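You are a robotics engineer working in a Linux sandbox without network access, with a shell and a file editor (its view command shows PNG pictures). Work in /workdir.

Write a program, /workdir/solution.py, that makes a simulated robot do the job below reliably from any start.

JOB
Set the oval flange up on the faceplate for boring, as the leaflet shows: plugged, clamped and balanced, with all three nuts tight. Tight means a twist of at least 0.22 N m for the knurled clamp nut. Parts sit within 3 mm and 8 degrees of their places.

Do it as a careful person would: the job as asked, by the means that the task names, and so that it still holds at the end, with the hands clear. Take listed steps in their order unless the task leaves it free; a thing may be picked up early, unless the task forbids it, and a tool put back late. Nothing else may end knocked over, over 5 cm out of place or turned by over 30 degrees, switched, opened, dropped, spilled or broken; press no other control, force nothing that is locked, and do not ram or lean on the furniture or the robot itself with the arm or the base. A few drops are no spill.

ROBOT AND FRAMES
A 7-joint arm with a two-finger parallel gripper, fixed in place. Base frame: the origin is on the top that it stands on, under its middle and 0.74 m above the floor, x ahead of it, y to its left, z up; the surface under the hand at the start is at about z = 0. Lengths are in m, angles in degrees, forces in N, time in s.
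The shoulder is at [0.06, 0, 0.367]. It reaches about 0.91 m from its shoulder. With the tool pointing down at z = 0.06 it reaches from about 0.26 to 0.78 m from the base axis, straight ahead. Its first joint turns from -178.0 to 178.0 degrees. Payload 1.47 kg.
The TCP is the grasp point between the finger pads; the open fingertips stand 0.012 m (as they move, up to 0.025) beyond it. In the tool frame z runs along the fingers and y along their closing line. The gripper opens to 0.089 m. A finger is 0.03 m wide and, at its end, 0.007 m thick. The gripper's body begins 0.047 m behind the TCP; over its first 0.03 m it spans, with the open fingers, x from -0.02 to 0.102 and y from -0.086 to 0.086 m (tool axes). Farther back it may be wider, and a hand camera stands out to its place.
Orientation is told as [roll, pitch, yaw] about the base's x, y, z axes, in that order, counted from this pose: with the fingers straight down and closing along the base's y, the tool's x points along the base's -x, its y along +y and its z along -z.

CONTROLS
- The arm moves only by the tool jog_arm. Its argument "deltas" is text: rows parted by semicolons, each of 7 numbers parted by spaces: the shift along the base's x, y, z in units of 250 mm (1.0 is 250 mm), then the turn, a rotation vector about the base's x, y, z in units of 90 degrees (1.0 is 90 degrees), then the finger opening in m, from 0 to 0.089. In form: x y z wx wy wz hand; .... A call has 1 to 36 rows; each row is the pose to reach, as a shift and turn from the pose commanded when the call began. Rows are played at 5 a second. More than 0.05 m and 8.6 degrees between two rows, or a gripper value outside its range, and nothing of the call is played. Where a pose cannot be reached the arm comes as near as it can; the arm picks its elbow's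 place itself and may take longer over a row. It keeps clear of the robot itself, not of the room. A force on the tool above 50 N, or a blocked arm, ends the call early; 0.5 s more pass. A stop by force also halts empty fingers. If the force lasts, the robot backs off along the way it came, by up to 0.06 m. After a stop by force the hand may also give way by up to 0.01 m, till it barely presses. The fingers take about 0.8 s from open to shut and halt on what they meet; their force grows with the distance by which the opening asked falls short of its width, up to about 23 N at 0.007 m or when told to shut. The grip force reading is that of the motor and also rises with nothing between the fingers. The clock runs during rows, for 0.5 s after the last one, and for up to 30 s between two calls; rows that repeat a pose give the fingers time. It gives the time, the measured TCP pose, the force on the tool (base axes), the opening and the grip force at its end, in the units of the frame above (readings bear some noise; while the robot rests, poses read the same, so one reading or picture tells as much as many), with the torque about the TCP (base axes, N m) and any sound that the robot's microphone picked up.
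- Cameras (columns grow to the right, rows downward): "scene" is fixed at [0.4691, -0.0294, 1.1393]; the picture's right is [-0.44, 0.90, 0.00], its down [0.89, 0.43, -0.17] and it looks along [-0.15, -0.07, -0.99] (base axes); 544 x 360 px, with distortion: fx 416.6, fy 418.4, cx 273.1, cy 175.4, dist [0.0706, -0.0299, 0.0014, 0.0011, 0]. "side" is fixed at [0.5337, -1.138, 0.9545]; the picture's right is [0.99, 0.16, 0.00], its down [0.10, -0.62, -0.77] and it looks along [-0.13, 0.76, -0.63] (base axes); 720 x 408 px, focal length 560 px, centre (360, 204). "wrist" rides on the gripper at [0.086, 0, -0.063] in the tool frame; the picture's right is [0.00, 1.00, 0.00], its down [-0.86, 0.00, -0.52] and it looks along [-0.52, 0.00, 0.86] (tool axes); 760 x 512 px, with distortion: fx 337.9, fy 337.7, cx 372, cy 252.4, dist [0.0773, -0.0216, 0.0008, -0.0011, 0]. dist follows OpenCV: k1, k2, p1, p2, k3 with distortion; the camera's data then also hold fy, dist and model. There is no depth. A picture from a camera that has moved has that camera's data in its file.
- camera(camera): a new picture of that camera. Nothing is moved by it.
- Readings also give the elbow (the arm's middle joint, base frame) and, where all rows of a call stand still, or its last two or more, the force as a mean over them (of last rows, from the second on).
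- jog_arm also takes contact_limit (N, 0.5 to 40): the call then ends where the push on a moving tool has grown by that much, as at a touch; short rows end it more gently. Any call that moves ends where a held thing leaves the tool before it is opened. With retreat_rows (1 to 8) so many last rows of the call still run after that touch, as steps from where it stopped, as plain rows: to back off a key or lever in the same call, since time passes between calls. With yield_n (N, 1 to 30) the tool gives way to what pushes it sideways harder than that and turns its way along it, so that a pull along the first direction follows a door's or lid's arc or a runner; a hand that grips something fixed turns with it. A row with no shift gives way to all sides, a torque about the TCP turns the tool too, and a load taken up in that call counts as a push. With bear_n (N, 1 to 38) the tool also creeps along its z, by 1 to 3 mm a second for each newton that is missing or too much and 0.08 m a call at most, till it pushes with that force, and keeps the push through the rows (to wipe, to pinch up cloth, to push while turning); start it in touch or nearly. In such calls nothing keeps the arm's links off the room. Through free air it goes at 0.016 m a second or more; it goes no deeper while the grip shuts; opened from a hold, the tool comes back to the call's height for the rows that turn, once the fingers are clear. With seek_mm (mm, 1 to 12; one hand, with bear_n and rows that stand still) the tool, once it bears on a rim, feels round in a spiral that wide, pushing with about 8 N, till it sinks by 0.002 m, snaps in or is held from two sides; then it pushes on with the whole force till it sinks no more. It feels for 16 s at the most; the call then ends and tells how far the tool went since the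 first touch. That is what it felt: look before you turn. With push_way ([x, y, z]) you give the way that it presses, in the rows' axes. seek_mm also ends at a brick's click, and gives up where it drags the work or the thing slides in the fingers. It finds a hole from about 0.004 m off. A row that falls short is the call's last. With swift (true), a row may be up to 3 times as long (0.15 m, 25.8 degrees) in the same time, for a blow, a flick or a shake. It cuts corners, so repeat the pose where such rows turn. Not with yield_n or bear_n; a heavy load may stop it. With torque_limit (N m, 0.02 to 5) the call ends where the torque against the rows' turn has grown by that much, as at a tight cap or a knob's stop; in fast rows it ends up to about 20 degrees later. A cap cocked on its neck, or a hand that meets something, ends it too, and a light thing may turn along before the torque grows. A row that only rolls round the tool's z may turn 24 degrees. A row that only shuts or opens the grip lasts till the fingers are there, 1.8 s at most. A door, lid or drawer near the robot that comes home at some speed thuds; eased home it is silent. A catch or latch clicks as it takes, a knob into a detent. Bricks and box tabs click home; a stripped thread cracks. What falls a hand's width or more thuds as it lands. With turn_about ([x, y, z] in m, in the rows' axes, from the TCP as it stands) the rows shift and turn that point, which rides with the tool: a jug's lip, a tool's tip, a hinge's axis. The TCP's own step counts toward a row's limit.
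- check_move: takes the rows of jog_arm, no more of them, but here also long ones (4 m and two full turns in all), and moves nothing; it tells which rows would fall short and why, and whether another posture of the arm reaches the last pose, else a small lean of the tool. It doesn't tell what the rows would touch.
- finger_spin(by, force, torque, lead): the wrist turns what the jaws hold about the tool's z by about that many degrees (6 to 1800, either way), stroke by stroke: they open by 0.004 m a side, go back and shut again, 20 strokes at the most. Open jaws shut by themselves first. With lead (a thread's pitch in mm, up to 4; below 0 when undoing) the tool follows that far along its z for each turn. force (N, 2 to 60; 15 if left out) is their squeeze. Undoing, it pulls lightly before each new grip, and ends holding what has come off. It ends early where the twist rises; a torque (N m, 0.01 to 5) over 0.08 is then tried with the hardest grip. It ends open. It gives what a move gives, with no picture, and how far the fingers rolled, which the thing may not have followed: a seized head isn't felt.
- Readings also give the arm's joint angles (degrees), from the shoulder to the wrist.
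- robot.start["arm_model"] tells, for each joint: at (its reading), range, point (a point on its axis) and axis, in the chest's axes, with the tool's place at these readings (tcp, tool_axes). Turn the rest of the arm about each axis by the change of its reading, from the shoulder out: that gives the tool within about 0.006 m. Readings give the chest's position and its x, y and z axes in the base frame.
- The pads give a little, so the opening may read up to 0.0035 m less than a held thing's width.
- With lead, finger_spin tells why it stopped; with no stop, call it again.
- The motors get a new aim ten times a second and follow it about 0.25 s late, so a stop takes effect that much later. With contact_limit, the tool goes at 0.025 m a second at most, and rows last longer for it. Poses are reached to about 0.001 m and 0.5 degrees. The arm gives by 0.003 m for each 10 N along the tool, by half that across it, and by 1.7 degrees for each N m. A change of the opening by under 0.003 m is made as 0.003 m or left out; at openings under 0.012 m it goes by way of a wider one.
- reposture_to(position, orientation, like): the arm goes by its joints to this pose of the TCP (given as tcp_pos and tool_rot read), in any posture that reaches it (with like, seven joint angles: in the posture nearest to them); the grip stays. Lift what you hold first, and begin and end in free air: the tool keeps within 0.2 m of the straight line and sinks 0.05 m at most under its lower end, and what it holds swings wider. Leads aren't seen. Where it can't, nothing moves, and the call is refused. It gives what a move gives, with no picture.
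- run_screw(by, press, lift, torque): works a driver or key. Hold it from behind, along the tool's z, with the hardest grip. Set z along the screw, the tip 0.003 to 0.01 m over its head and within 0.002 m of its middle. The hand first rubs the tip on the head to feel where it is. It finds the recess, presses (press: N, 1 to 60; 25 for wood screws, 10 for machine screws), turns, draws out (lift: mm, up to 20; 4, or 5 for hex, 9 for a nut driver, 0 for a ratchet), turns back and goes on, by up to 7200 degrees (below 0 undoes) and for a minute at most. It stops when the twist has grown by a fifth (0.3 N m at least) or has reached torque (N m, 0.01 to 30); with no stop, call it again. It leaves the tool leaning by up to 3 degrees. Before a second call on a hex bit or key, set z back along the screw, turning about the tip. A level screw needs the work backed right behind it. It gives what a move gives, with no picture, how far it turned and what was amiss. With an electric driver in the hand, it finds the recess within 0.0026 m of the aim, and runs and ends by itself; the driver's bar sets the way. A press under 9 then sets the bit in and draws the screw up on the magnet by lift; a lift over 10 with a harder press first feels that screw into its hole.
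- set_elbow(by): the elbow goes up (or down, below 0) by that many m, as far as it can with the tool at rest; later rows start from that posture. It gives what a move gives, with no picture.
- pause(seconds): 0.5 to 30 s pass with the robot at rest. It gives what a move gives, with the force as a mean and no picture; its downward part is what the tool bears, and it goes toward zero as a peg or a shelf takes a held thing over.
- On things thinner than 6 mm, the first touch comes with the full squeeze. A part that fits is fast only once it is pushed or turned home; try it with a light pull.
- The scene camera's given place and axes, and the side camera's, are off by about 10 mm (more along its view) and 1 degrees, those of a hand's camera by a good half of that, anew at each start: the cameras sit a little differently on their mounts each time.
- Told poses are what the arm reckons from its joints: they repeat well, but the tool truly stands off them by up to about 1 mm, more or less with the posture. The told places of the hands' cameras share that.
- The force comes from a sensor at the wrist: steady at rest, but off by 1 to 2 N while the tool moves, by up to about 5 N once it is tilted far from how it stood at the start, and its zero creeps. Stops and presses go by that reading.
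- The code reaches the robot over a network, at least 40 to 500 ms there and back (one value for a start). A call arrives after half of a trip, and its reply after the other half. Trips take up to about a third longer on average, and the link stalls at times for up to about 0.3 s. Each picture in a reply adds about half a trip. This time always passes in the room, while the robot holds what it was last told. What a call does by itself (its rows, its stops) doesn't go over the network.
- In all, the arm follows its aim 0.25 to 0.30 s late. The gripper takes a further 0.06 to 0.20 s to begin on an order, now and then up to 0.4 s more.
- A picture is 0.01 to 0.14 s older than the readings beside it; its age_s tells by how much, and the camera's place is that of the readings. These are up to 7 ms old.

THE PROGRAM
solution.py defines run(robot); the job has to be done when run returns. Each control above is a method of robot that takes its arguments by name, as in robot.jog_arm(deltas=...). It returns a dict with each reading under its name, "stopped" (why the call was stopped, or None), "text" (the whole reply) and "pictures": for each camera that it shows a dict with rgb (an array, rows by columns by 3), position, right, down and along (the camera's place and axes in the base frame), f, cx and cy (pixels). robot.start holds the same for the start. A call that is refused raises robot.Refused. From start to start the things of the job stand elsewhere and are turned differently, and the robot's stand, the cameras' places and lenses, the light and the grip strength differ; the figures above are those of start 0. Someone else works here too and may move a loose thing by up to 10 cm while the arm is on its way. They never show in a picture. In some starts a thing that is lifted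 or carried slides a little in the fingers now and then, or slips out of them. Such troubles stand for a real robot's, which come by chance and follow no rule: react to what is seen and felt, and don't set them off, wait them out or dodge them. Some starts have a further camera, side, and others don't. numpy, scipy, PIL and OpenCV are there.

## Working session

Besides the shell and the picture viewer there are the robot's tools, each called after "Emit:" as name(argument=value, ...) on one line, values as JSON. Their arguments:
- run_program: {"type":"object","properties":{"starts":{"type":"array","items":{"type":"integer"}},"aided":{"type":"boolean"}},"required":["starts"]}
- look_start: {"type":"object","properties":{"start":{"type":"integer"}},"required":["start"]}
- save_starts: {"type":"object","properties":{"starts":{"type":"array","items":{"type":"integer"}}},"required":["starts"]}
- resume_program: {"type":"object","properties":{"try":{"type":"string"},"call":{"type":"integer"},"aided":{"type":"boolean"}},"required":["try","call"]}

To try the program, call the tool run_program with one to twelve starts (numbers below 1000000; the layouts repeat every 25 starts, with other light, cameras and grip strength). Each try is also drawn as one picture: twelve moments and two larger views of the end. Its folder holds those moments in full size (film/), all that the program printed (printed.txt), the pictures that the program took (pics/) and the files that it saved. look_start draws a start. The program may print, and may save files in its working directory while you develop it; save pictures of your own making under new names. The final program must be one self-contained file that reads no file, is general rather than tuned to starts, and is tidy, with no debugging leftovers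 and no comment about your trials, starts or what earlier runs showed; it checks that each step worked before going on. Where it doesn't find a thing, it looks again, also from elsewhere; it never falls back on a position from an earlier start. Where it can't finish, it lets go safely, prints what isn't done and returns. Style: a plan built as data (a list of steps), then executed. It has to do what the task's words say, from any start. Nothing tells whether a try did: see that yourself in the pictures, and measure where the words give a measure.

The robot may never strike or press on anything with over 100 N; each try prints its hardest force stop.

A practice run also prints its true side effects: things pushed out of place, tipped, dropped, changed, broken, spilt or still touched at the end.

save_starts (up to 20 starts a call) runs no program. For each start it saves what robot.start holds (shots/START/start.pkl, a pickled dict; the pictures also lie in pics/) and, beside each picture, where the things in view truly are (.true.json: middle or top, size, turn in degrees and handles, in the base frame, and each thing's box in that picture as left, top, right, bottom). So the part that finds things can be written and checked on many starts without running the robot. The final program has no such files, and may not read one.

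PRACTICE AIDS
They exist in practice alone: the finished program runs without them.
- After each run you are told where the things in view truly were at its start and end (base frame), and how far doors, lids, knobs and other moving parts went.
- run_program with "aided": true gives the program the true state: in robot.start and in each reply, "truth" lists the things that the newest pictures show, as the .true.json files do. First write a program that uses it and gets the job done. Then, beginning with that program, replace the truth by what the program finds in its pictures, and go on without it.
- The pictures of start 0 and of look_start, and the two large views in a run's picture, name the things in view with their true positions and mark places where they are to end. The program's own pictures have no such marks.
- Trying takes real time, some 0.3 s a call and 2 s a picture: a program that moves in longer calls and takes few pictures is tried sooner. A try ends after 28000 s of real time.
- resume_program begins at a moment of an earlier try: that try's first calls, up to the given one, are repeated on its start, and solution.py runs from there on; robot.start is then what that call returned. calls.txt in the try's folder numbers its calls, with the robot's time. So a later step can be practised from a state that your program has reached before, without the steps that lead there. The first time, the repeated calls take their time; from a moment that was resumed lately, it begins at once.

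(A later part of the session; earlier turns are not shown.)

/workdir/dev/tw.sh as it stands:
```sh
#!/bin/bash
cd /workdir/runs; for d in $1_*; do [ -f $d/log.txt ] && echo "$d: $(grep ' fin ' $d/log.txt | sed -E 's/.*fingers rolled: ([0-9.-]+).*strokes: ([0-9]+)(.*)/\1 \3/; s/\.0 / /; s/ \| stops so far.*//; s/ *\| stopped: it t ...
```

```bash
cd /workdir/dev; ./tw.sh 032; grep -n "do second clamp washer\|do first clamp washer\|do small" ../runs/032_start507/log.txt; L=$(grep -n "do first clamp washer" ../runs/032_start507/log.txt | cut -d: -f1); sed -n "$L,$((L+75))p" ../runs/032_start507/log.txt | cut -c1-260
```

```text
032_start502: 1080 900 363S0.32; 1090 900 363S0.32; 1070 900 209S0.32;  real 1777.52 cpu 65.21 rss 393
032_start503: 1060 900 274R; 1100 900 140R; 1060 900 363S0.33;  real 1692.24 cpu 58.27 rss 391
032_start504: 1070 900 244S0.33; 1080 900 234S0.31; 1010 910 332S0.33;  real 2050.43 cpu 79.92 rss 399
032_start505: 1000 950 363S0.28; 870 900 695 930 1080 900 506 69R; 1010 900 599 850 183S0.33;  real 3712.19 cpu 83.81 rss 404
032_start506: 1010 900 295S0.26; 950 218S0.29; 1040 890 578S0.31; 1010 900 320S0.24; 930 182S0.24;  real 2384.83 cpu 70.21 rss 399
032_start507:  real 2280.28 cpu 311.23 rss 400
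032_start508: 1070 900 209R; 1070 900 198R; 1030 900 234R;  real 1693.62 cpu 60.34 rss 406
032_start509: 1070 900 245S0.30; 1110 900 140R; 1090 900 140R;  real 1723.76 cpu 67.52 rss 405
732:> do small weight = None  
757:> do first clamp washer = None  cpu3
780:> do second clamp washer = None  cpu4
> do first clamp washer = None  cpu3
> choose second clamp washer = Grasp(3.2 washer([700.6 -166.4 21.9] z[-0.0, 0.0, 1.0] y-0 s0.79) Aim([700.6 -166.4 43.3] y170 tw185 p0.0) o36)  cpu3
  # 529 check_move every row is in reach
  # 530 jog 10  t957 [701.1 -167.6 128.1] F [-0.4 0.3 0.9] w35.9 q 8 58 -36 72 36 61 -22 Tz0.02 joints allow a turn about the tool's z of: [200.0, -190.0]
  # 531 jog 2  t958 [701.2 -166.4 89.0] F [-0.2 0.4 0.8] w35.9 q 8 62 -34 72 37 57 -23 Tz0.02 joints allow a turn about the tool's z of: [200.0, -190.0]
  # 532 pic 143
> recognise washer([700.6 -166.4 21.9] z[-0.0, 0.0, 1.0] y-0 s0.79) = washer([700.5 -167.8 21.8] z[-0.0, 0.0, 1.0] y-0 s0.82)  
  # 533 jog 3 {'contact_limit': 5} t961 [700.6 -167.8 42.7] F [-0.2 0.3 0.5] w35.9 q 6 67 -32 70 37 54 -22 Tz0.02 joints allow a turn about the tool's z of: [200.0, -190.0]
  # 534 jog 2  t962 [700.6 -167.8 42.7] F [-0.2 0.1 0.7] w23.7 q 6 67 -32 70 37 54 -22 Tz0.02 mean force: [-0.2, 0.27, 0.58] | joints allow a turn about the tool's z of: [200.0, -190.0]
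  # 535 jog 7  t964 [700.3 -167.3 137.7] F [-0.4 0.4 0.2] w23.7 q 8 57 -37 72 35 62 -21 Tz0.02 joints allow a turn about the tool's z of: [200.0, -180.0]
> fetch second clamp washer = None washer([-0.0 -0.0 21.4] z[-0.0, -0.0, -1.0] y-10 s0.00) cpu4
  # 536 check_move every row is in reach
  # 537 jog 10  t967 [474.7 -148.0 130.7] F [0.0 0.3 0.5] w23.7 q 18 19 -36 134 21 32 -80 Tz0.02 joints allow a turn about the tool's z of: [280.0, -110.0]
  # 538 pic 144
> measure_hold  = None washer([-0.4 0.3 20.6] z[-0.0, 0.0, -1.0] y-10 s0.60) 
> line_up seat = Aim([474.3 -147.3 101.1] y225 tw245 p-0.2) 0.0mm  
  # 539 jog 3 {'contact_limit': 6} t970 [474.8 -147.9 102.9] F [-0.5 0.0 1.1] w23.7 q 16 24 -34 134 28 29 -85 Tz0.02 joints allow a turn about the tool's z of: [290.0, -150.0] | stopped in row 3: the force on the tool changed by as much as was asked; the comma
> lower Aim([474.3 -147.3 101.1] y225 tw245 p-0.2) 0.0mm 6 = 1.8mm  
  # 540 jog 2  t971 [474.8 -147.9 102.8] F [-0.4 -0.1 0.6] w29.6 q 16 24 -34 134 28 29 -85 Tz0.02 mean force: [-0.32, -0.01, 0.57] | joints allow a turn about the tool's z of: [290.0, -150.0]
  # 541 jog 3 {'contact_limit': 15} t974 [474.7 -147.9 162.7] F [0.0 0.1 0.7] w29.6 q 22 14 -41 134 15 36 -76 Tz0.02 joints allow a turn about the tool's z of: [280.0, -100.0]
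  # 542 pic 145
> inspect 1 off [-0.0 0.3 -0.6] tilt0 s0.69
> check second clamp washer = True  
> do second clamp washer = None  cpu4
> choose weight washer = None  cpu5
  # 543 check_move every row is in reach
  # 544 jog 10  t983 [688.5 -273.3 139.0] F [-0.4 0.6 0.2] w0.0 q -10 48 -23 86 56 42 -84 Tz-0.03 joints allow a turn about the tool's z of: [260.0, -150.0]
  # 545 jog 8 {'contact_limit': 2.5} t987 [721.7 -261.1 62.2] F [-0.1 0.2 0.7] w0.0 q -11 62 -20 75 59 39 -83 Tz0.01 joints allow a turn about the tool's z of: [260.0, -150.0]
  # 546 jog 2 {'contact_limit': 16} t989 [693.2 -271.1 62.0] F [-0.2 0.6 0.2] w0.0 q -12 58 -19 82 61 37 -88 Tz-0.02 joints allow a turn about the tool's z of: [260.0, -150.0]
> push washer([719.0 -261.8 24.2] z[0.52, 0.86, 0.01] y62 s0.83) = None  
! fetch weight washer Trouble the clamp washer cannot be gripped as it lies
  # 547 jog 3 {'contact_limit': 15} t993 [669.9 -279.9 116.5] F [-0.2 0.6 0.5] w0.0 q -12 48 -21 90 58 39 -88 Tz-0.02 joints allow a turn about the tool's z of: [270.0, -150.0]
  # 548 check_move every row is in reach
  # 549 jog 17  t997 [705.8 -169.9 147.4] F [-0.4 0.3 0.2] w0.0 q 43 82 -74 85 46 48 60 Tz0.04 joints allow a turn about the tool's z of: [120.0, -280.0]
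  # 550 pic 146
  # 551 check_move every row is in reach
  # 552 jog 12  t1000 [711.6 -259.9 174.6] F [-0.5 0.7 0.5] w0.0 q 7 59 -47 71 47 58 -22 Tz0.01 joints allow a turn about the tool's z of: [200.0, -190.0]
  # 553 pic 147
  # 554 check_move every row is in reach
  # 555 jog 12  t1003 [646.6 -319.1 147.0] F [0.1 0.0 0.5] w0.0 q -24 50 -22 83 69 62 -118 Tz0.03 joints allow a turn about the tool's z of: [290.0, -60.0]
  # 556 pic 148
> update  = None was83* nut92 nut91 nut90 lacking [] 
> search [719.0 -261.8 24.2] = None  
> recover weight washer the clamp washer cannot be gripped as it lies = None  
> choose weight washer = None  cpu5
  # 557 check_move every row is in reach
  # 558 jog 18  t1013 [707.6 -230.7 138.6] F [-0.3 0.4 0.0] w0.0 q 28 71 -62 83 50 45 33 Tz0.03 joints allow a turn about the tool's z of: [150.0, -260.0]
  # 559 jog 8 {'contact_limit': 2.5} t1018 [720.1 -264.3 62.2] F [-0.2 0.7 0.5] w0.0 q 18 79 -56 73 52 40 34 Tz0.01 joints allow a turn about the tool's z of: [140.0, -260.0]
  # 560 jog 2 {'contact_limit': 16} t1020 [692.0 -274.6 61.2] F [-0.4 0.2 0.5] w0.0 q 20 76 -55 81 54 36 29 Tz0.04 joints allow a turn about the tool's z of: [150.0, -260.0]
> push washer([719.0 -261.8 24.2] z[0.52, 0.86, 0.01] y62 s0.83) = None  
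! fetch weight washer Trouble the clamp washer cannot be gripped as it lies
  # 561 jog 3 {'contact_limit': 15} t1023 [683.8 -251.3 116.1] F [-0.3 0.6 0.2] w0.0 q 27 70 -59 88 52 39 29 Tz0.02 joints allow a turn about the tool's z of: [150.0, -260.0]
  # 562 check_move every row is in reach
  # 563 jog 5  t1025 [706.5 -169.2 148.2] F [-0.2 0.3 0.4] w0.0 q 42 81 -73 85 44 48 60 Tz0.02 joints allow a turn about the tool's z of: [120.0, -280.0]
  # 564 pic 149
  # 565 check_move every row is in reach
  # 566 jog 12  t1028 [712.1 -260.1 174.2] F [0.0 0.9 0.5] w0.0 q 7 59 -46 72 46 57 -22 Tz0.00 joints allow a turn about the tool's z of: [200.0, -190.0]
  # 567 pic 150
  # 568 check_move every row is in reach
  # 569 jog 12  t1032 [645.8 -319.1 147.1] F [-0.2 0.4 0.2] w0.0 q -25 50 -20 83 67 60 -117 Tz-0.01 joints allow a turn about the tool's z of: [290.0, -60.0]
  # 570 pic 151
> update  = None was83* nut92 nut91 nut90 lacking [] 
> search [719.0 -261.8 24.2] = None  
> recover weight washer the clamp washer cannot be gripped as it lies = None  
> choose weight washer = None  cpu4
  # 571 check_move every row is in reach
  # 572 jog 6  t1038 [701.0 -268.6 138.0] F [-0.5 0.3 0.5] w0.0 q -6 52 -29 83 60 45 -84 Tz-0.01 joints allow a turn about the tool's z of: [260.0, -150.0]
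  # 573 jog 8 {'contact_limit': 2.5} t1043 [734.5 -256.4 60.5] F [-0.2 0.1 0.5] w0.0 q -8 65 -24 71 62 41 -82 Tz0.01 joints allow a turn about the tool's z of: [260.0, -150.0]
  # 574 jog 2 {'contact_limit': 16} t1046 [695.1 -270.2 60.9] F [-0.1 0.7 0.7] w0.0 q -8 60 -25 81 66 40 -90 Tz-0.02 joints allow a turn about the tool's z of: [260.0, -90.0]
> push washer([719.0 -261.8 24.2] z[0.52, 0.86, 0.01] y62 s0.83) = None  
! fetch weight washer Trouble the clamp washer cannot be gripped as it lies
  # 575 jog 3 {'contact_limit': 15} t1049 [670.9 -279.6 114.6] F [-0.3 0.1 0.4] w0.0 q -8 50 -27 89 63 42 -90 Tz0.01 joints allow a turn about the tool's z of: [270.0, -150.0]
  # 576 check_move every row is in reach
  # 577 jog 17  t1053 [706.2 -168.9 147.1] F [-0.2 0.6 0.4] w0.0 q 43 83 -74 85 47 49 59 Tz0.03 joints allow a turn about the tool's z of: [120.0, -280.0]
  # 578 pic 152
  # 579 check_move every row is in reach
```

View /workdir/runs/032_start507/film.png

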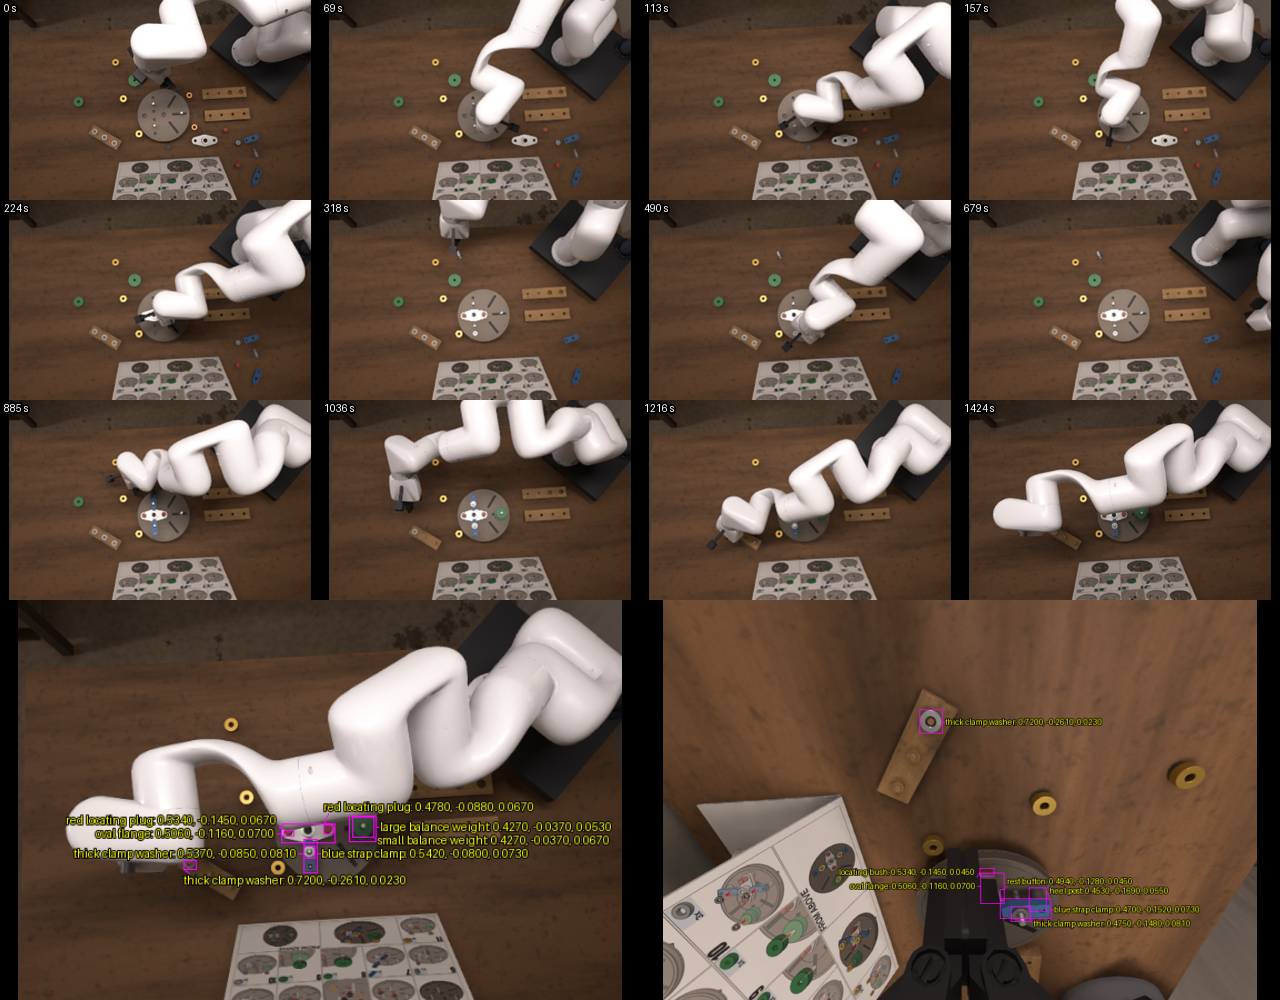

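```bash
cd /workdir/dev; cat src/c_room.py
```

```text
LEVELS = (0, 0.13, 0.16, 0.2, 0.26, 0.34)


def carried(held, aim):
    """A thing that is given in the tool's frame, at this pose of the tool."""
    return Thing(held.shape, aim.T @ held.T, held.score)


def in_hand(thing, aim):
    return Thing(thing.shape, inverse(aim.T) @ thing.T, thing.score)


class Room:
    """The things around the hand, as obstacles and as screens."""

    def __init__(self, things, walls):
        self.things, self.planes = things, np.vstack([(0, 0, 1, 0), walls])
        self.points = np.vstack([thing.skin for thing in things]).astype(np.float32)
        self.tree, self.cells = cKDTree(self.points), {}
        self.leaflet = cKDTree(np.vstack([thing.skin for thing in things if thing.shape is SHEET] + [-UP]))

    def around(self, point):
        """The obstacles' points within the fingers' range of about that point."""
        cell = tuple((point / 0.02).round())
        if cell not in self.cells:
            self.cells[cell] = self.points[self.tree.query_ball_point(0.02 * np.array(cell), 0.11)]
        return self.cells[cell]

    def clearance(self, aim, opening):
        """The least gap around the hand, up to 1 cm. It counts threefold ahead of the tips, which feel their way."""
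        boxes = hand_boxes(round(opening, 4))
        centres, halves = boxes.mean(1), (boxes[:, 1] - boxes[:, 0]) / 2
        axes, at = aim.T[:3, :3].astype(np.float32), aim.at.astype(np.float32)
        normals, offsets = self.planes[:, :3].T, self.planes[:, 3]
        gaps = (apply(aim.T, centres) @ normals + offsets - halves @ abs(axes.T @ normals)).min(1)
        gaps[:2] *= 3
        for group in (slice(0, 2), slice(2, 6), slice(6, 9)):
            if (gaps - BOX_MARGINS).min() <= 0:
                return 0.0
            points = self.around(aim.at) if group.start < 6 else self.points[(self.points - at) @ axes[:, 2] < -0.035]
            local = (points - at) @ axes
            near = local[((local > boxes[group, 0].min(0) - 0.015) & (local < boxes[group, 1].max(0) + 0.015)).all(1)]
            if len(near):
                outside = np.maximum(abs(near[:, None] - centres[group]) - halves[group], 0)
                outside[..., 2] *= 3 if group.start == 0 else 1
                gaps[group] = np.minimum(gaps[group], np.sqrt((outside * outside).sum(2).min(0)))
        forearm = aim.wrist + np.outer((0, 0.2, 0.4), SHOULDER + 0.15 * UP - aim.wrist)
        heel = apply(aim.T, (-0.076 * np.sign(aim.pitch), 0, -0.247))
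        return min((gaps - BOX_MARGINS).min(), ([aim.wrist, aim.backed(0.247).at] @ normals + offsets).min() - 0.08,
                   self.leaflet.query(forearm, distance_upper_bound=0.1)[0].min() - 0.08,
                   self.tree.query(heel, distance_upper_bound=0.08)[0] - 0.06 if abs(aim.pitch) > 35 else 1, 0.01)

    def gap(self, thing):
        """The least gap between a thing and the obstacles, up to 1 cm."""
        return min(self.tree.query(thing.skin[::2], distance_upper_bound=0.01)[0].min(), 0.01)

    def hidden(self, points, aim):
        """The share of the points that the hand camera cannot see from this pose of the tool."""
        eye = apply(aim.T, CAMERA_AT)
        return np.any([thing.hides(points, eye) for thing in self.things], axis=0).mean()

    def passes(self, aims, opening, held, margin):
        """Whether the hand, with what it holds, keeps that margin and its reach at all these poses."""
        return all(aim.in_reach and self.clearance(aim, opening) >= margin
                   and (held is None or self.gap(carried(held, aim)) >= margin) for aim in aims)

    def route(self, start, goal, opening, held):
        """The lowest clear way between two poses in free air, or None."""
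        count = int(max(np.linalg.norm(goal.at - start.at) / 0.035, goal.turn_from(start) / 7)) + 2
        shares = np.linspace(0, 1, count + 1)
        turns, radii, slope, twists, pitches = np.linspace(
            *[(azimuth(end.at), apart(end.at, SHOULDER), end.at[2], end.yaw - azimuth(end.at), end.pitch)
              for end in (start, goal)], count + 1).T
        bow = np.minimum(1, 3 * np.minimum(shares, 1 - shares))
        tracks = [np.linspace(start.at, goal.at, count + 1)]
        tracks += [SHOULDER + np.array([r * towards(turn) for r, turn in zip(reach, turns)])
                   for reach in (radii, radii + (0.36 - radii) * bow)]
        margin = 0.8 * min(min(self.clearance(end, opening), self.gap(carried(held, end)) if held else 1)
                           for end in (start, goal))
        margins = (margin, min(margin, 2.5 * MM))
        for margin, height, lean, rise, track in product(margins, LEVELS, (1, 1 - bow), (1, bow), tracks):
            places = np.c_[track[:, :2], slope + rise * np.maximum(height - slope, 0)]
            way = [Aim(at, azimuth(at) + twist, pitch) for at, twist, pitch in zip(places, twists, pitches * lean)]
            way = spaced([start] + way + [goal], 0.044, 8) or [goal]
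            probes = way[::-3] + spaced([start] + way, 0.02, 8)
            if min(apart(at, SHOULDER) for at in places) > 0.09 and self.passes(probes, opening, held, margin):
                return way
        return None

    def vantages(self, target, count):
        """Poses from which the hand camera sees the bench around a place, each from another side."""
        around = target + at_height(circle(0.05, count=8), 0.012)
        aims = [gaze(target, distance, azimuth(target) + twist, pitch) for distance, twist, pitch in
                product((0.26, 0.33), range(60, 301, 30), (-20, -5, 10, 25, 40))]
        costs = {aim: aim.cost - (aim.pitch / 35) ** 2 + ((aim.pitch - 15) / 30) ** 2 + 4 * aim.at[2]
                 + 4 * self.hidden(around, aim)
                 for aim in aims if aim.at[2] > 0.14 and self.passes([aim], 0, None, 0.009)}
        chosen = []
        for aim in sorted(costs, key=costs.get):
            eye = apply(aim.T, CAMERA_AT)
            if len(chosen) < count and all(apart(eye, apply(other.T, CAMERA_AT)) > 0.09 for other in chosen):
                chosen.append(aim)
        return sorted(chosen, key=lambda aim: aim.twist)


# ---------------------------------------------------------------- grasps

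PITCHES = (0, 10, -10, 20, -20, 30, -30, 38, -38, 45, -45, 52)
APPROACH = 0.085
ABOVE = 0.012


@dataclass
class Seat:
    """Where a part is to go, and how far it slides straight down to get there.

    On the bench it may face any way, unless it lies. A nut on its stud has to be on the tool's axis.
    """
    thing: Thing
    slides: float
    on_bench: bool = False

    @property
    def hover(self):
        return UP * (self.slides + ABOVE)

    @property
    def drops(self):
        """The heights from which the part may be let go: once it is guided, or when it is to lie anyway."""
        guided = self.slides > 0.01 and not self.on_bench and self.thing.shape is not NUT
        most = min(self.slides - 6.5 * MM, 0.013) if guided or not self.thing.upright else MM
        return np.arange(0, most, 2.5 * MM)

    def threads(self, thing):
        """Whether the thing is a nut that has begun to go down this stud."""
        return (thing.shape is NUT and thing.upright and apart(thing.middle, self.thing.middle) < 4 * MM
                and thing.middle[2] < self.thing.middle[2] + self.slides)

    def poses(self, held):
        """The poses of the tool, its closing line level, that put the held part on the seat."""
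        shape, T = self.thing.shape, self.thing.T
        if shape is NUT and not self.on_bench and (held.T[2, 2] > -0.9985 or abs(held.middle[0]) > 2 * MM):
            return []
        flips = [np.eye(4), pose(UP * shape.height, 180, 180)][:1 + shape.two_faced]
        turns, sides = np.arange(0, 360, 15 if self.on_bench or not shape.period else shape.period), (90,)
        if not self.thing.upright:
            turns, sides = (0, -10, 10), (90, 270)
        aims = []
        for flip in flips:
            tool = flip @ inverse(held.T)
            spins = [0] if shape.period else [side - heading(tool[:3, 1]) for side in sides]
            for spin, turn in product(spins, turns):
                there = pose(self.thing.middle, turn) @ pose(-self.thing.middle) @ T @ pose(yaw=spin) @ tool
                aim = Aim.of(there)
                if abs(there[2, 1]) < 0.1 and abs(aim.pitch) < 56:
                    aims.append(aim.wound())
        return aims


def squeeze_cost(gap):
    return np.inf if gap < 0.7 * MM else max(0, 5 * MM / gap - 1)


def placing(room, seat, held, yaw, shunned=()):
    """The cheapest clear way to seat the held part: its cost, the tool's pose, and how far above that it lets go."""
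    best = (np.inf, None, 0)
    opening = held.shape.width + RELEASE
    options = [(aim.cost + abs(aim.yaw - yaw) / 300 + 500 * drop, aim, drop)
               for aim, drop in product(seat.poses(held), seat.drops) if not aim.among(shunned)]
    for cost, aim, drop in sorted(options, key=lambda option: option[0]):
        if cost > best[0] - 0.3 or cost == np.inf:
            break
        low = aim.shifted(UP * drop)
        cost += squeeze_cost(room.clearance(low, opening))
        free = [low.shifted(seat.hover * share) for share in (0.3, 0.6, 1)] + [low.backed(0.03), low.backed(0.06)]
        if cost < best[0] and room.passes(free, opening, None, 0.7 * MM):
            best = (cost, aim, drop)
    return best


@cache
def grips(band, slant):
    """Places for the middle of a part's band on the pads, as (cost, across, depth from the fingertips).

    `slant` is the angle between the part's axis and the fingers.
    """
    length = band[1] - band[0]
    along, across = np.outer(towards(slant)[:2], np.linspace(-0.5, 0.5, 21) * length)
    usual = max(length / 2 - 1.5, 3.5)
    options = []
    for offset, depth in product(np.arange(-12, 15, 3), {usual + 3, usual, max(usual - 2.5, 1), 1, -2}):
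        touch = ((abs(offset + across) < 14) & (along < depth)).mean() * length
        bite = depth - along.min()
        if touch > 3.4 and bite > 3:
            cost = 1.5 * (min(length, 10) / touch) ** 2 + (offset / 7) ** 2 + 0.15 * abs(depth - usual) + 4 / bite
            options.append((cost, offset * MM, depth * MM))
    return options


def grasps(thing):
    """The poses of the tool in which the fingers close on the thing, each with a cost; cheapest first."""
    shape = thing.shape
    centre = thing.band_middle
    if shape.period and abs(thing.T[2, 2]) < 0.7:
        yaws = []
    elif shape is STRAP or not thing.standing:
        yaws = heading(thing.T[:3, 0 if shape is STRAP else 2]) + np.array([0, 180])
    else:
        yaws = np.arange(0, 360, 10)
    options = []
    for yaw, pitch in product(yaws, PITCHES):
        axes = Aim(centre, yaw, pitch).T[:3, :3]
        plain = Aim(centre - axes[:, 2] * tip_reach(shape.width), yaw, pitch).wound()
        axis, strain = axes.T @ thing.T[:3, 2], plain.cost
        options += [(cost + strain, plain, axes @ (-offset, 0, depth))
                    for cost, offset, depth in grips(shape.band, round(heading((axis[2], axis[0])))) if strain < np.inf]
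    for cost, plain, shift in sorted(options, key=lambda option: option[0]):
        yield cost, plain.shifted(shift)


def handlings(parts):
    """Ways to go on with one of the parts, as (cost, part, stance on the bench or None for the seat).

    A fallen part may have to be laid down first, or carried into the open, so that it can be righted.
    """
    for cost, stance in ((0, None), (8, UPRIGHT)):
        yield from ((cost, part, stance) for part in parts if part.upright or not part.standing)
    fallen = [part for part in parts if not part.upright]
    yield from ((24, part, TOPPLING if part.standing else LYING) for part in fallen)
    yield from ((46, part, UPTURNED) for part in fallen if part.standing)


def way_out(room, thing, aim):
    """Waypoints that lift the thing off what it stands in, and then clear: up, back, or from under an overhang."""
    held, foot = in_hand(thing, aim), thing.skin[:, 2].min()
    core = apply(thing.T, (7 * MM * (thing.shape is STRAP), 0, 0))
    inside = room.points[np.hypot(*(room.points - core)[:, :2].T) < 6 * MM, 2]
    caught = thing.standing and (inside < foot + thing.shape.height).any()
    free = aim.shifted(UP * (np.max(inside[inside < foot + 0.055 * caught], initial=foot) - foot + 3 * MM))
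    ways = [[free, free.backed(APPROACH)], [free, free.shifted(UP * 0.05)],
            [free, free.backed(0.05), free.backed(0.05).shifted(UP * 0.025)]]
    for turn in range(0, 360, 45):
        aside = free.shifted(0.014 * towards(aim.yaw + turn))
        ways.append([free, aside, aside.shifted(UP * 0.05)])
    best = (MM, None)
    for way in ways:
        aims = spaced(way, 0.01, 10)
        if room.passes([free] + aims, thing.shape.width, None, 0.5 * MM):
            gap = min(room.gap(carried(held, step)) for step in aims)
            best = max(best, (gap, way), key=lambda option: option[0])
        if best[0] > 3.5 * MM:
            break
    return best[1]


@dataclass
class Grasp:
    """A way to take a thing: the tool's pose and opening, and the way out."""
    cost: float
    thing: Thing
    aim: Aim
    opening: float
    way_out: list

    @property
    def hover(self):
        return self.aim.backed(0.045 / np.cos(np.radians(min(abs(self.aim.pitch), 45))))


def plan_grasp(room, thing, seat, limit, shunned):
    """The best way below a cost limit to take the thing so that it can go on the seat, or None."""
    best, placings, width, dead_ends = None, {}, thing.shape.width, 0
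    for cost, aim in grasps(thing):
        if cost > limit or dead_ends > 20:
            break
        if aim.among(shunned):
            continue
        held = in_hand(thing, aim)
        along, _, axis, at = held.T[:3].T
        key = tuple(np.r_[at / MM, 50 * axis, 50 * along * bool(thing.shape.period)].round())
        if placings.get(key, 0) + cost > limit:
            continue
        tight, opening = min((squeeze_cost(room.clearance(aim, width + slack)) + extra, width + slack)
                             for slack, extra in ((0.012, 0), (0.006, 1)))
        if cost + tight > limit:
            continue
        if key not in placings:
            placings[key] = placing(room, seat, held, aim.yaw)[0]
        grasp = Grasp(cost + tight + placings[key], thing, aim, opening, [])
        if grasp.cost < limit:
            grasp.cost += 8 * room.hidden(apply(thing.T, thing.shape.solids[0].corners[::10]), grasp.hover) ** 2
        if (grasp.cost < limit and room.passes([aim], width, None, 0.7 * MM)
                and room.passes(spaced([aim, aim.backed(APPROACH)], 0.02, 10), opening, None, 0.7 * MM)):
            grasp.way_out = way_out(room, thing, aim)
            if grasp.way_out:
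                best, limit = grasp, grasp.cost - 0.5
            else:
                dead_ends += 1
    return best


def strokes(room, thing):
    """Ways for the shut fingers to move a thing, as (cost, pose where they meet it, direction, whether from above)."""
    skin = thing.skin
    top = skin[:, 2].max()
    crest = skin[skin[:, 2] > top - 0.7 * MM]
    tips = ((0, 0), (0, 0.011), (0, -0.011), (25, -0.015), (-25, 0.015), (45, -0.015))
    for turn in range(0, 360, 20):
        way = towards(turn)
        gaps = [room.tree.query(skin[::4] + s * way + 3 * MM * UP)[0].min() for s in (0.012, 0.025, 0.04)]
        goal = thing.middle + 0.04 * way
        gain = (100 * np.minimum(gaps, 0.025).sum() + 100 * min(room.tree.query(goal + 0.1 * UP)[0], 0.08)
                + 2 * abs(way @ thing.T[:3, 2]) - 60 * max(apart(goal, SHOULDER) - 0.6, 0))
        front = crest[crest @ way > (crest @ way).max() - 5 * MM].mean(0)
        spots = ((front, 3 * MM, True), (thing.middle, 4 * MM, False), (thing.middle, 9 * MM, False))
        for (spot, depth, drags), side, (pitch, offset) in product(spots, (90, 270, 0, 180), tips):
            edge = apply(Aim(np.zeros(3), turn + side, pitch).T, (offset, 0, tip_reach(0)))
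            aim = Aim(np.r_[spot[:2], top - depth] - edge, turn + side, pitch).wound()
            if aim.cost < np.inf:
                yield aim.cost - gain + 100 * depth + 50 * abs(offset), aim, way, drags


def plan_stroke(room, thing, shunned):
    """The two ends of a stroke that drags or sweeps the thing into the open, or tips it over; None if there is none."""
    crowded = Room(room.things + [thing], room.planes[1:])
    for _, aim, way, drags in sorted(strokes(room, thing), key=lambda stroke: stroke[0]):
        end = aim.shifted(0.03 * way)
        if room.passes([aim, end], 0, None, MM):
            starts = (aim.shifted(-s * way) for s in np.arange(0.008, 0.07, 0.004))
            start = aim if drags else next((s for s in starts if crowded.clearance(s, 0) > 3 * MM), None)
            if (start and not start.among(shunned, 0.01)
                    and crowded.passes(spaced([start.backed(0.008), start.backed(APPROACH)], 0.02, 10), 0, None, MM)
                    and room.passes(spaced([start.backed(0.01), start, end, end.backed(0.06)], 0.01, 10), 0, None, MM)):
                return start, end
    return None
```

```bash
cd /workdir/dev; grep -n "> update\|> search\|> survey\|> comb" ../runs/032_start507/log.txt | cut -c1-220 | head -30; cat st.py; cat src/b_xsearch.py
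```

```text
23:> update  = None bus82 bus80 but81 but79 fla77 plu74 plu72 pos60 pos60* cla89 cla89 wei95 wei95 was83 was82 was80 nut91 nut88 nut85 lacking [] cpu25
24:> comb 2 = None  
25:> survey = None  cpu37
44:> update  = None bus87 bus79 but82 but78 fla73 plu77 plu70 pos62* pos55 cla89 cla79 wei95 wei95 was83 was82 was80 nut91 nut88 nut85 lacking [] cpu10
45:> search [428.1 43.2 10.8] = None  cpu10
217:> update  = None pos73 pos65* cla92 cla91 wei95 wei95 was83 was82 was80 nut91 nut88 nut85 lacking [] 
218:> search [357.8 219.1 20.4] = None  
273:> update  = None pos45* cla92 cla91 wei96 wei95 was83 was82 was80 nut91 nut88 nut88 lacking [] cpu2
274:> search [342.4 -349.7 0.0] = None  cpu3
286:> update  = None cla92 cla91 wei96 wei95 was83 was82 was80 nut90 nut88 nut88 lacking ['heel post'] 
287:> search [343.6 -349.0 9.8] = None  cpu2
294:> update  = None cla92 cla90 wei96 wei95 was83 was82 was80 nut90 nut88 nut88 lacking ['heel post'] 
295:> search [364.5 392.2 -0.0] 2 = None  
303:> update  = None pos54 cla91 cla91 wei96 wei95 was83 was82 was80 nut90 nut88 nut88 lacking [] cpu4
304:> search [223.0 194.3 -0.0] 2 = None  cpu4
305:> comb 2 = None  cpu5
324:> update  = None cla91 cla91 wei95 wei95 was78 was77 was75 nut92 nut90 nut88 lacking ['heel post'] cpu7
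325:> search [539.4 -44.3 66.4] = None  cpu8
332:> update  = None cla91 cla91 wei95 wei95 was86 was81 was79 nut90 nut90 nut83 lacking ['heel post'] cpu4
333:> search [698.8 -59.0 66.4] 2 = None  cpu4
340:> update  = None cla92 cla91 wei95 wei95 was86 was81 was79 nut90 nut90 nut83 lacking ['heel post'] cpu4
341:> search [554.2 115.0 66.4] 2 = None  cpu4
348:> update  = None cla92 cla91 wei92 wei95 was86 was81 was79 nut90 nut90 nut79 lacking ['heel post'] cpu6
349:> search [380.1 -29.6 66.4] 2 = None  cpu6
357:> update  = None cla92 cla91 wei96 wei95 was77 was76 was73 nut95 nut88 nut86 lacking ['heel post'] cpu6
358:> search [524.7 -203.6 66.4] 2 = None  cpu6
366:> update  = None cla92 cla91 wei96 wei95 was77 was76 was73 nut95 nut88 nut86 lacking ['heel post'] 
367:> search [364.5 392.2 -0.0] 2 = None  
375:> update  = None pos46 cla92 cla91 wei96 wei95 was77 was76 was73 nut95 nut88 nut86 lacking [] cpu3
376:> search [223.0 194.3 -0.0] 2 = None  cpu4
"""load states.pkl of a run: view(k) with all screens, job state"""
import pickle, sys, numpy as np, cv2, geo
from sol import *
import sol
SH={v.name:v for v in vars(sol).values() if isinstance(v,Shape)}
def un(t): return Thing(SH[t[0]],t[1],t[2]) if t else None
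class Run:
    def __init__(s,run):
        s.run=run; s.S={d['pic']:d for d in pickle.load(open(f'/workdir/runs/{run}/states.pkl','rb'))}; s.P=geo.pics(run)[1:]
    def bench(s,k):
        d=s.S[k]; b=Bench.__new__(Bench); b.plate=d['plate']; b.bare=d['bare']; b.furniture=[un(t) for t in d['furniture']]; b.loose=[un(t) for t in d['loose']]
        b.missed=[]; b.fitted={}
        for i in d['fitted']: b.fitted[PLAN[i]]=b.seat(PLAN[i]).thing
        return b
    def view(s,k):
        d=s.S[k]; v=View(s.P[k-1],d['trim'],d['neutral']); v.screens=[Thing(finger_shape(d['width']),d['T'])]+s.bench(k).fixed; return v
    def aim(s,k): return Aim.of(s.S[k]['T'],s.S[k]['yaw'])
    def held(s,k): return un(s.S[k]['held'])
def crop(v,things,r=70,k=3,gain=1.5,at=None):
    c=v.project(things[0].middle if at is None else np.array(at)); x0,y0=int(c[0]-r),int(c[1]-r); pad=np.pad(v.rgb,((600,600),(600,600),(0,0)))
    im=cv2.resize(np.clip(pad[y0+600:y0+600+2*r,x0+600:x0+600+2*r].astype(np.float32)*gain,0,255).astype(np.uint8),None,fx=k,fy=k,interpolation=cv2.INTER_CUBIC)
    for t,col in zip(things,((0,255,0),(255,0,255),(0,255,255))):
        pts,_,_=visible_outline(t,v)
        for u in (v.project(apply(t.T,pts))-(x0,y0)+.5)*k: cv2.circle(im,tuple(int(x) for x in u),1,col,-1)
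    return im
def show(ims,cols=4,name='m2'):
    h=max(i.shape[0] for i in ims); w=max(i.shape[1] for i in ims); rows=-(-len(ims)//cols)
    out=np.zeros((rows*h,cols*w,3),np.uint8)
    for n,i in enumerate(ims): out[n//cols*h:n//cols*h+i.shape[0],n%cols*w:n%cols*w+i.shape[1]]=i
    cv2.imwrite(f'/workdir/pics/{name}.png',out[...,::-1])
# ---------------------------------------------------------------- finding things

# The ways a part can rest, as the tilt of its axis; a leaning one lies on its head and the tip of its stem.
# An upturned part that is let go TOPPLING falls on its side.
UPRIGHT, LEANING, LYING, TOPPLING, UPTURNED = 0, 72, 90, 108, 180
SURE, LIKELY = 0.62, 0.45


def resting(shape, stance, level, at=(0, 0), yaw=0.0):
    """The thing as it rests on that level, with its heart over `at`; a long part lies on its side."""
    T = pose(yaw=yaw, pitch=stance) @ pose(yaw=90 * bool(shape.period))
    T[:2, 3] = np.array(at[:2]) - apply(T, shape.heart)[:2]
    T[2, 3] = level - apply(T, shape.corners)[:, 2].min()
    return Thing(shape, T)


def colour_match(thing, view):
    """How far the thing's main body shows its colour."""
    body = thing.shape.solids[0]
    corners = apply(thing.T, body.corners)
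    rim = corners[cv2.convexHull(view.project(corners).astype(np.float32), returnPoints=False)[:, 0]]
    points = corners.mean(0) + 0.72 * (np.vstack([rim, (rim + np.roll(rim, 1, 0)) / 2]) - corners.mean(0))
    points = points[view.sees(points)]
    return float(view.likeness(body.colour, view.project(points)).mean()) if len(points) else 0.0


def judge(thing, views):
    """The thing with its score by outline and colour; the worst third of the views is left out."""
    scores = [match(thing, view) * min(1, 0.3 + 2 * colour_match(thing, view))
              for view in views if view.sees(thing.landmarks).mean() > 0.45]
    scores = sorted(scores, reverse=True)[:len(scores) - len(scores) // 3]
    return Thing(thing.shape, thing.T, float(np.mean(scores)) if scores else 0.0)


def settle(thing, views):
    """Fits a thing that rests on something level to the views that show it, and judges it."""
    views = [view for view in views if view.sees(thing.landmarks).mean() > 0.45]
    lean = 0.01 if abs(thing.T[2, 2]) > 0.9999 else 2
    play = (3, 3, 0.5, lean, lean, 6 if thing.shape.period or not thing.standing else 0.01)
    return judge(refine(thing, views, play), views) if views else Thing(thing.shape, thing.T)


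def either_way_up(thing, view):
    """A round part that stands, with the end up that the view shows.

    An upturned part shows nearly all the edges of an upright one, but not the reverse.
    """
    guesses = (resting(thing.shape, stance, thing.skin[:, 2].min(), thing.middle) for stance in (UPRIGHT, UPTURNED))
    upright, upturned = (settle(slide(guess, view, 0.007), [view]) for guess in guesses)
    return upturned if upturned.score > max(upright.score - 0.12, LIKELY) else upright


def inspect(thing, views):
    """The thing as the views show it, which is just about there, or else askew if they agree better on that."""
    near = judge(refine(thing, views, (1.5, 1.5, 1.5, 1, 1, 2 if thing.shape.period else 0.01)), views)
    if len(views) < 2:
        return near
    play = (5, 5, 8, 6, 6, 8 if thing.shape.period else 0.01)
    askew = judge(refine(thing, views, play, reaches=(12, 8, 5, 3, 2, 1.3)), views)
    return askew if askew.score > near.score + 0.08 else near


class Search:
    """Looks for things in some views, within `reach` of a place."""

    def __init__(self, views, near, reach):
        self.views, self.near, self.reach = views, near, reach
        self.cell = float(np.clip(reach / 60, 1.5 * MM, 3 * MM))
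        half = 3 * round(reach / self.cell / 3)
        span = np.arange(-half, half) * self.cell
        self.xs, self.ys = near[0] + span, near[1] + span
        self.layers, self.parts = {}, {}

    def reaches(self, thing):
        return apart(thing.middle, self.near) < 1.4 * self.reach + thing.shape.radius

    def covers(self, thing):
        """Whether the thing is within reach, and some view shows most of it."""
        return self.reaches(thing) and any(view.sees(thing.landmarks).mean() > 0.8 for view in self.views)

    def part(self, support):
        """The search on and around one thing."""
        if support not in self.parts:
            self.parts[support] = Search(self.views, support.middle, support.shape.radius + 0.02)
        return self.parts[support]

    def colours(self, colour, z):
        """A map of that colour at that height, as a mean over the views, and how many views show each cell."""
        z = round(z / 0.005) * 0.005
        if z not in self.layers:
            grid = level_grid(self.xs[1::3], self.ys[1::3], z)
            self.layers[z] = [(np.float32(view.project(grid)), view.sees(grid.reshape(-1, 3)).reshape(len(grid), -1))
                              for view in self.views]
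        total, count = np.zeros((2, len(self.ys), len(self.xs)), np.float32)
        for view, (uv, seen) in zip(self.views, self.layers[z]):
            seen = cv2.resize(np.float32(seen), total.shape) > 0.7
            total += view.likeness(colour, cv2.resize(uv, total.shape)) * seen
            count += seen
        return total / np.maximum(count, 1), count

    def plain_places(self, colour):
        """Places on the bench top that have nothing but that colour around them."""
        plain = cv2.blur(self.colours(colour, 0)[0], (int(0.1 / self.cell),) * 2)[::6, ::6]
        rows, columns = np.nonzero(plain > 0.8 * plain.max())
        return at_height(np.c_[self.xs[6 * columns], self.ys[6 * rows]], 0)

    def guesses(self, shape, stance, level):
        """The places where a patch of the thing's colour and size stands out, each with its likely turns."""
        colour = shape.solids[0].colour
        heights = apply(resting(shape, stance, level).T, shape.solids[0].corners)[:, 2]
        fallen = stance in (LEANING, LYING)
        flat, count = self.colours(colour, heights.mean() if fallen else heights.max() - 2 * MM)
        half = int((shape.bulk + 0.012) / self.cell)
        period = 360 if fallen else shape.period
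        yaws = np.arange(0, min(period, 180) or 1, np.clip(0.3 / shape.bulk, 3, 15))
        responses = []
        for yaw in yaws:
            patch = np.zeros((2 * half + 1,) * 2, np.uint8)
            for solid in shape.solids:
                corners = apply(resting(shape, stance, level, yaw=yaw).T, solid.corners)[:, :2] / self.cell + half
                if solid.colour == colour:
                    cv2.fillConvexPoly(patch, cv2.convexHull((16 * corners).astype(np.int32)), 1, shift=4)
            gap = cv2.distanceTransform(1 - patch, cv2.DIST_L2, 3) * self.cell
            border = (gap > 3 * MM) & (gap < 10 * MM)
            responses.append(cv2.filter2D(flat, -1, patch / patch.sum() - 0.7 * border / border.sum()))
        best = np.max(responses, axis=0)
        peaks = (best == maximum_filter(best, int(max(0.018, shape.radius) / self.cell))) & (best > 0.1) & (count > 0)
        for row, column in sorted(np.argwhere(peaks).tolist(), key=lambda cell: -best[tuple(cell)])[:12]:
            yaw = yaws[np.argmax([response[row, column] for response in responses])]
            turns = np.arange(0, 360, 15) if fallen else np.arange(0, period or 1, 180)
            yield [resting(shape, stance, level, (self.xs[column], self.ys[row]), yaw + turn) for turn in turns]

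    def snap(self, guesses):
        """The best of some guesses at one place, drawn onto the edges of the nearest views."""
        marks, middle = guesses[0].landmarks, guesses[0].middle
        shares = {view: view.sees(marks).mean() for view in self.views}
        views = sorted((view for view in self.views if shares[view] > 0.45),
                       key=lambda view: np.linalg.norm(view.eye - middle) * (2 - shares[view]))
        slid = [slide(guess, view, 0.007) for guess in guesses for view in views[:1 if len(guesses) > 2 else 2]]
        return max((judge(thing, views[:4]) for thing in best_first(slid)[:4]), key=score_of, default=guesses[0])

    def find(self, shape, stance, level):
        """Things of that shape that rest so; some may be wrong, as their scores tell."""
        snapped = map(self.snap, self.guesses(shape, stance, level))
        return [settle(thing, self.views) for thing in snapped if thing.score > 0.2]

    def propped(self, thing):
        """The thing with one side resting on something, if it fits much better so; else None."""
        guesses = [thing]
        for yaw, tilt in product(range(0, 360, 45), (20, 45)):
            pivot = pose(thing.middle + UP * thing.shape.radius * tilt / 80, yaw, tilt)
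            guesses.append(Thing(thing.shape, pivot @ inverse(pose(thing.middle, yaw)) @ thing.T))
        guess = self.snap(guesses)
        views = [view for view in self.views if view.sees(guess.landmarks).mean() > 0.45]
        if len(views) < 2:
            return None
        seen = judge(refine(guess, views, (4, 4, 4, 8, 8, 8), reaches=(8, 5, 3, 2, 1.3)), views)
        return seen if seen.score > max(thing.score + 0.1, SURE) else None


def score_of(thing):
    return thing.score


def best_first(things):
    return sorted(things, key=score_of, reverse=True)


def distinct(things):
    """The things, best first, without those that would lie inside a better one."""
    kept = []
    for thing in best_first(things):
        if not any(map(thing.ousts, kept)):
            kept.append(thing)
    return kept


def find_leaflet(views, plate):
    """The leaflet, which leans behind the faceplate."""
    guesses = [slide(Thing(SHEET, plate @ pose((x, 0.195, -FACE_HEIGHT), yaw)), view, 0.03, plate[:3, :2].T)
               for x in (-0.055, 0, 0.055) for yaw in (-2, 0, 2) for view in views]
    return max((refine(guess, views, (8, 8, 0.5, 0.2, 0.1, 2), plate, (8, 4, 2)) for guess in best_first(guesses)[:4]),
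               key=score_of)
```

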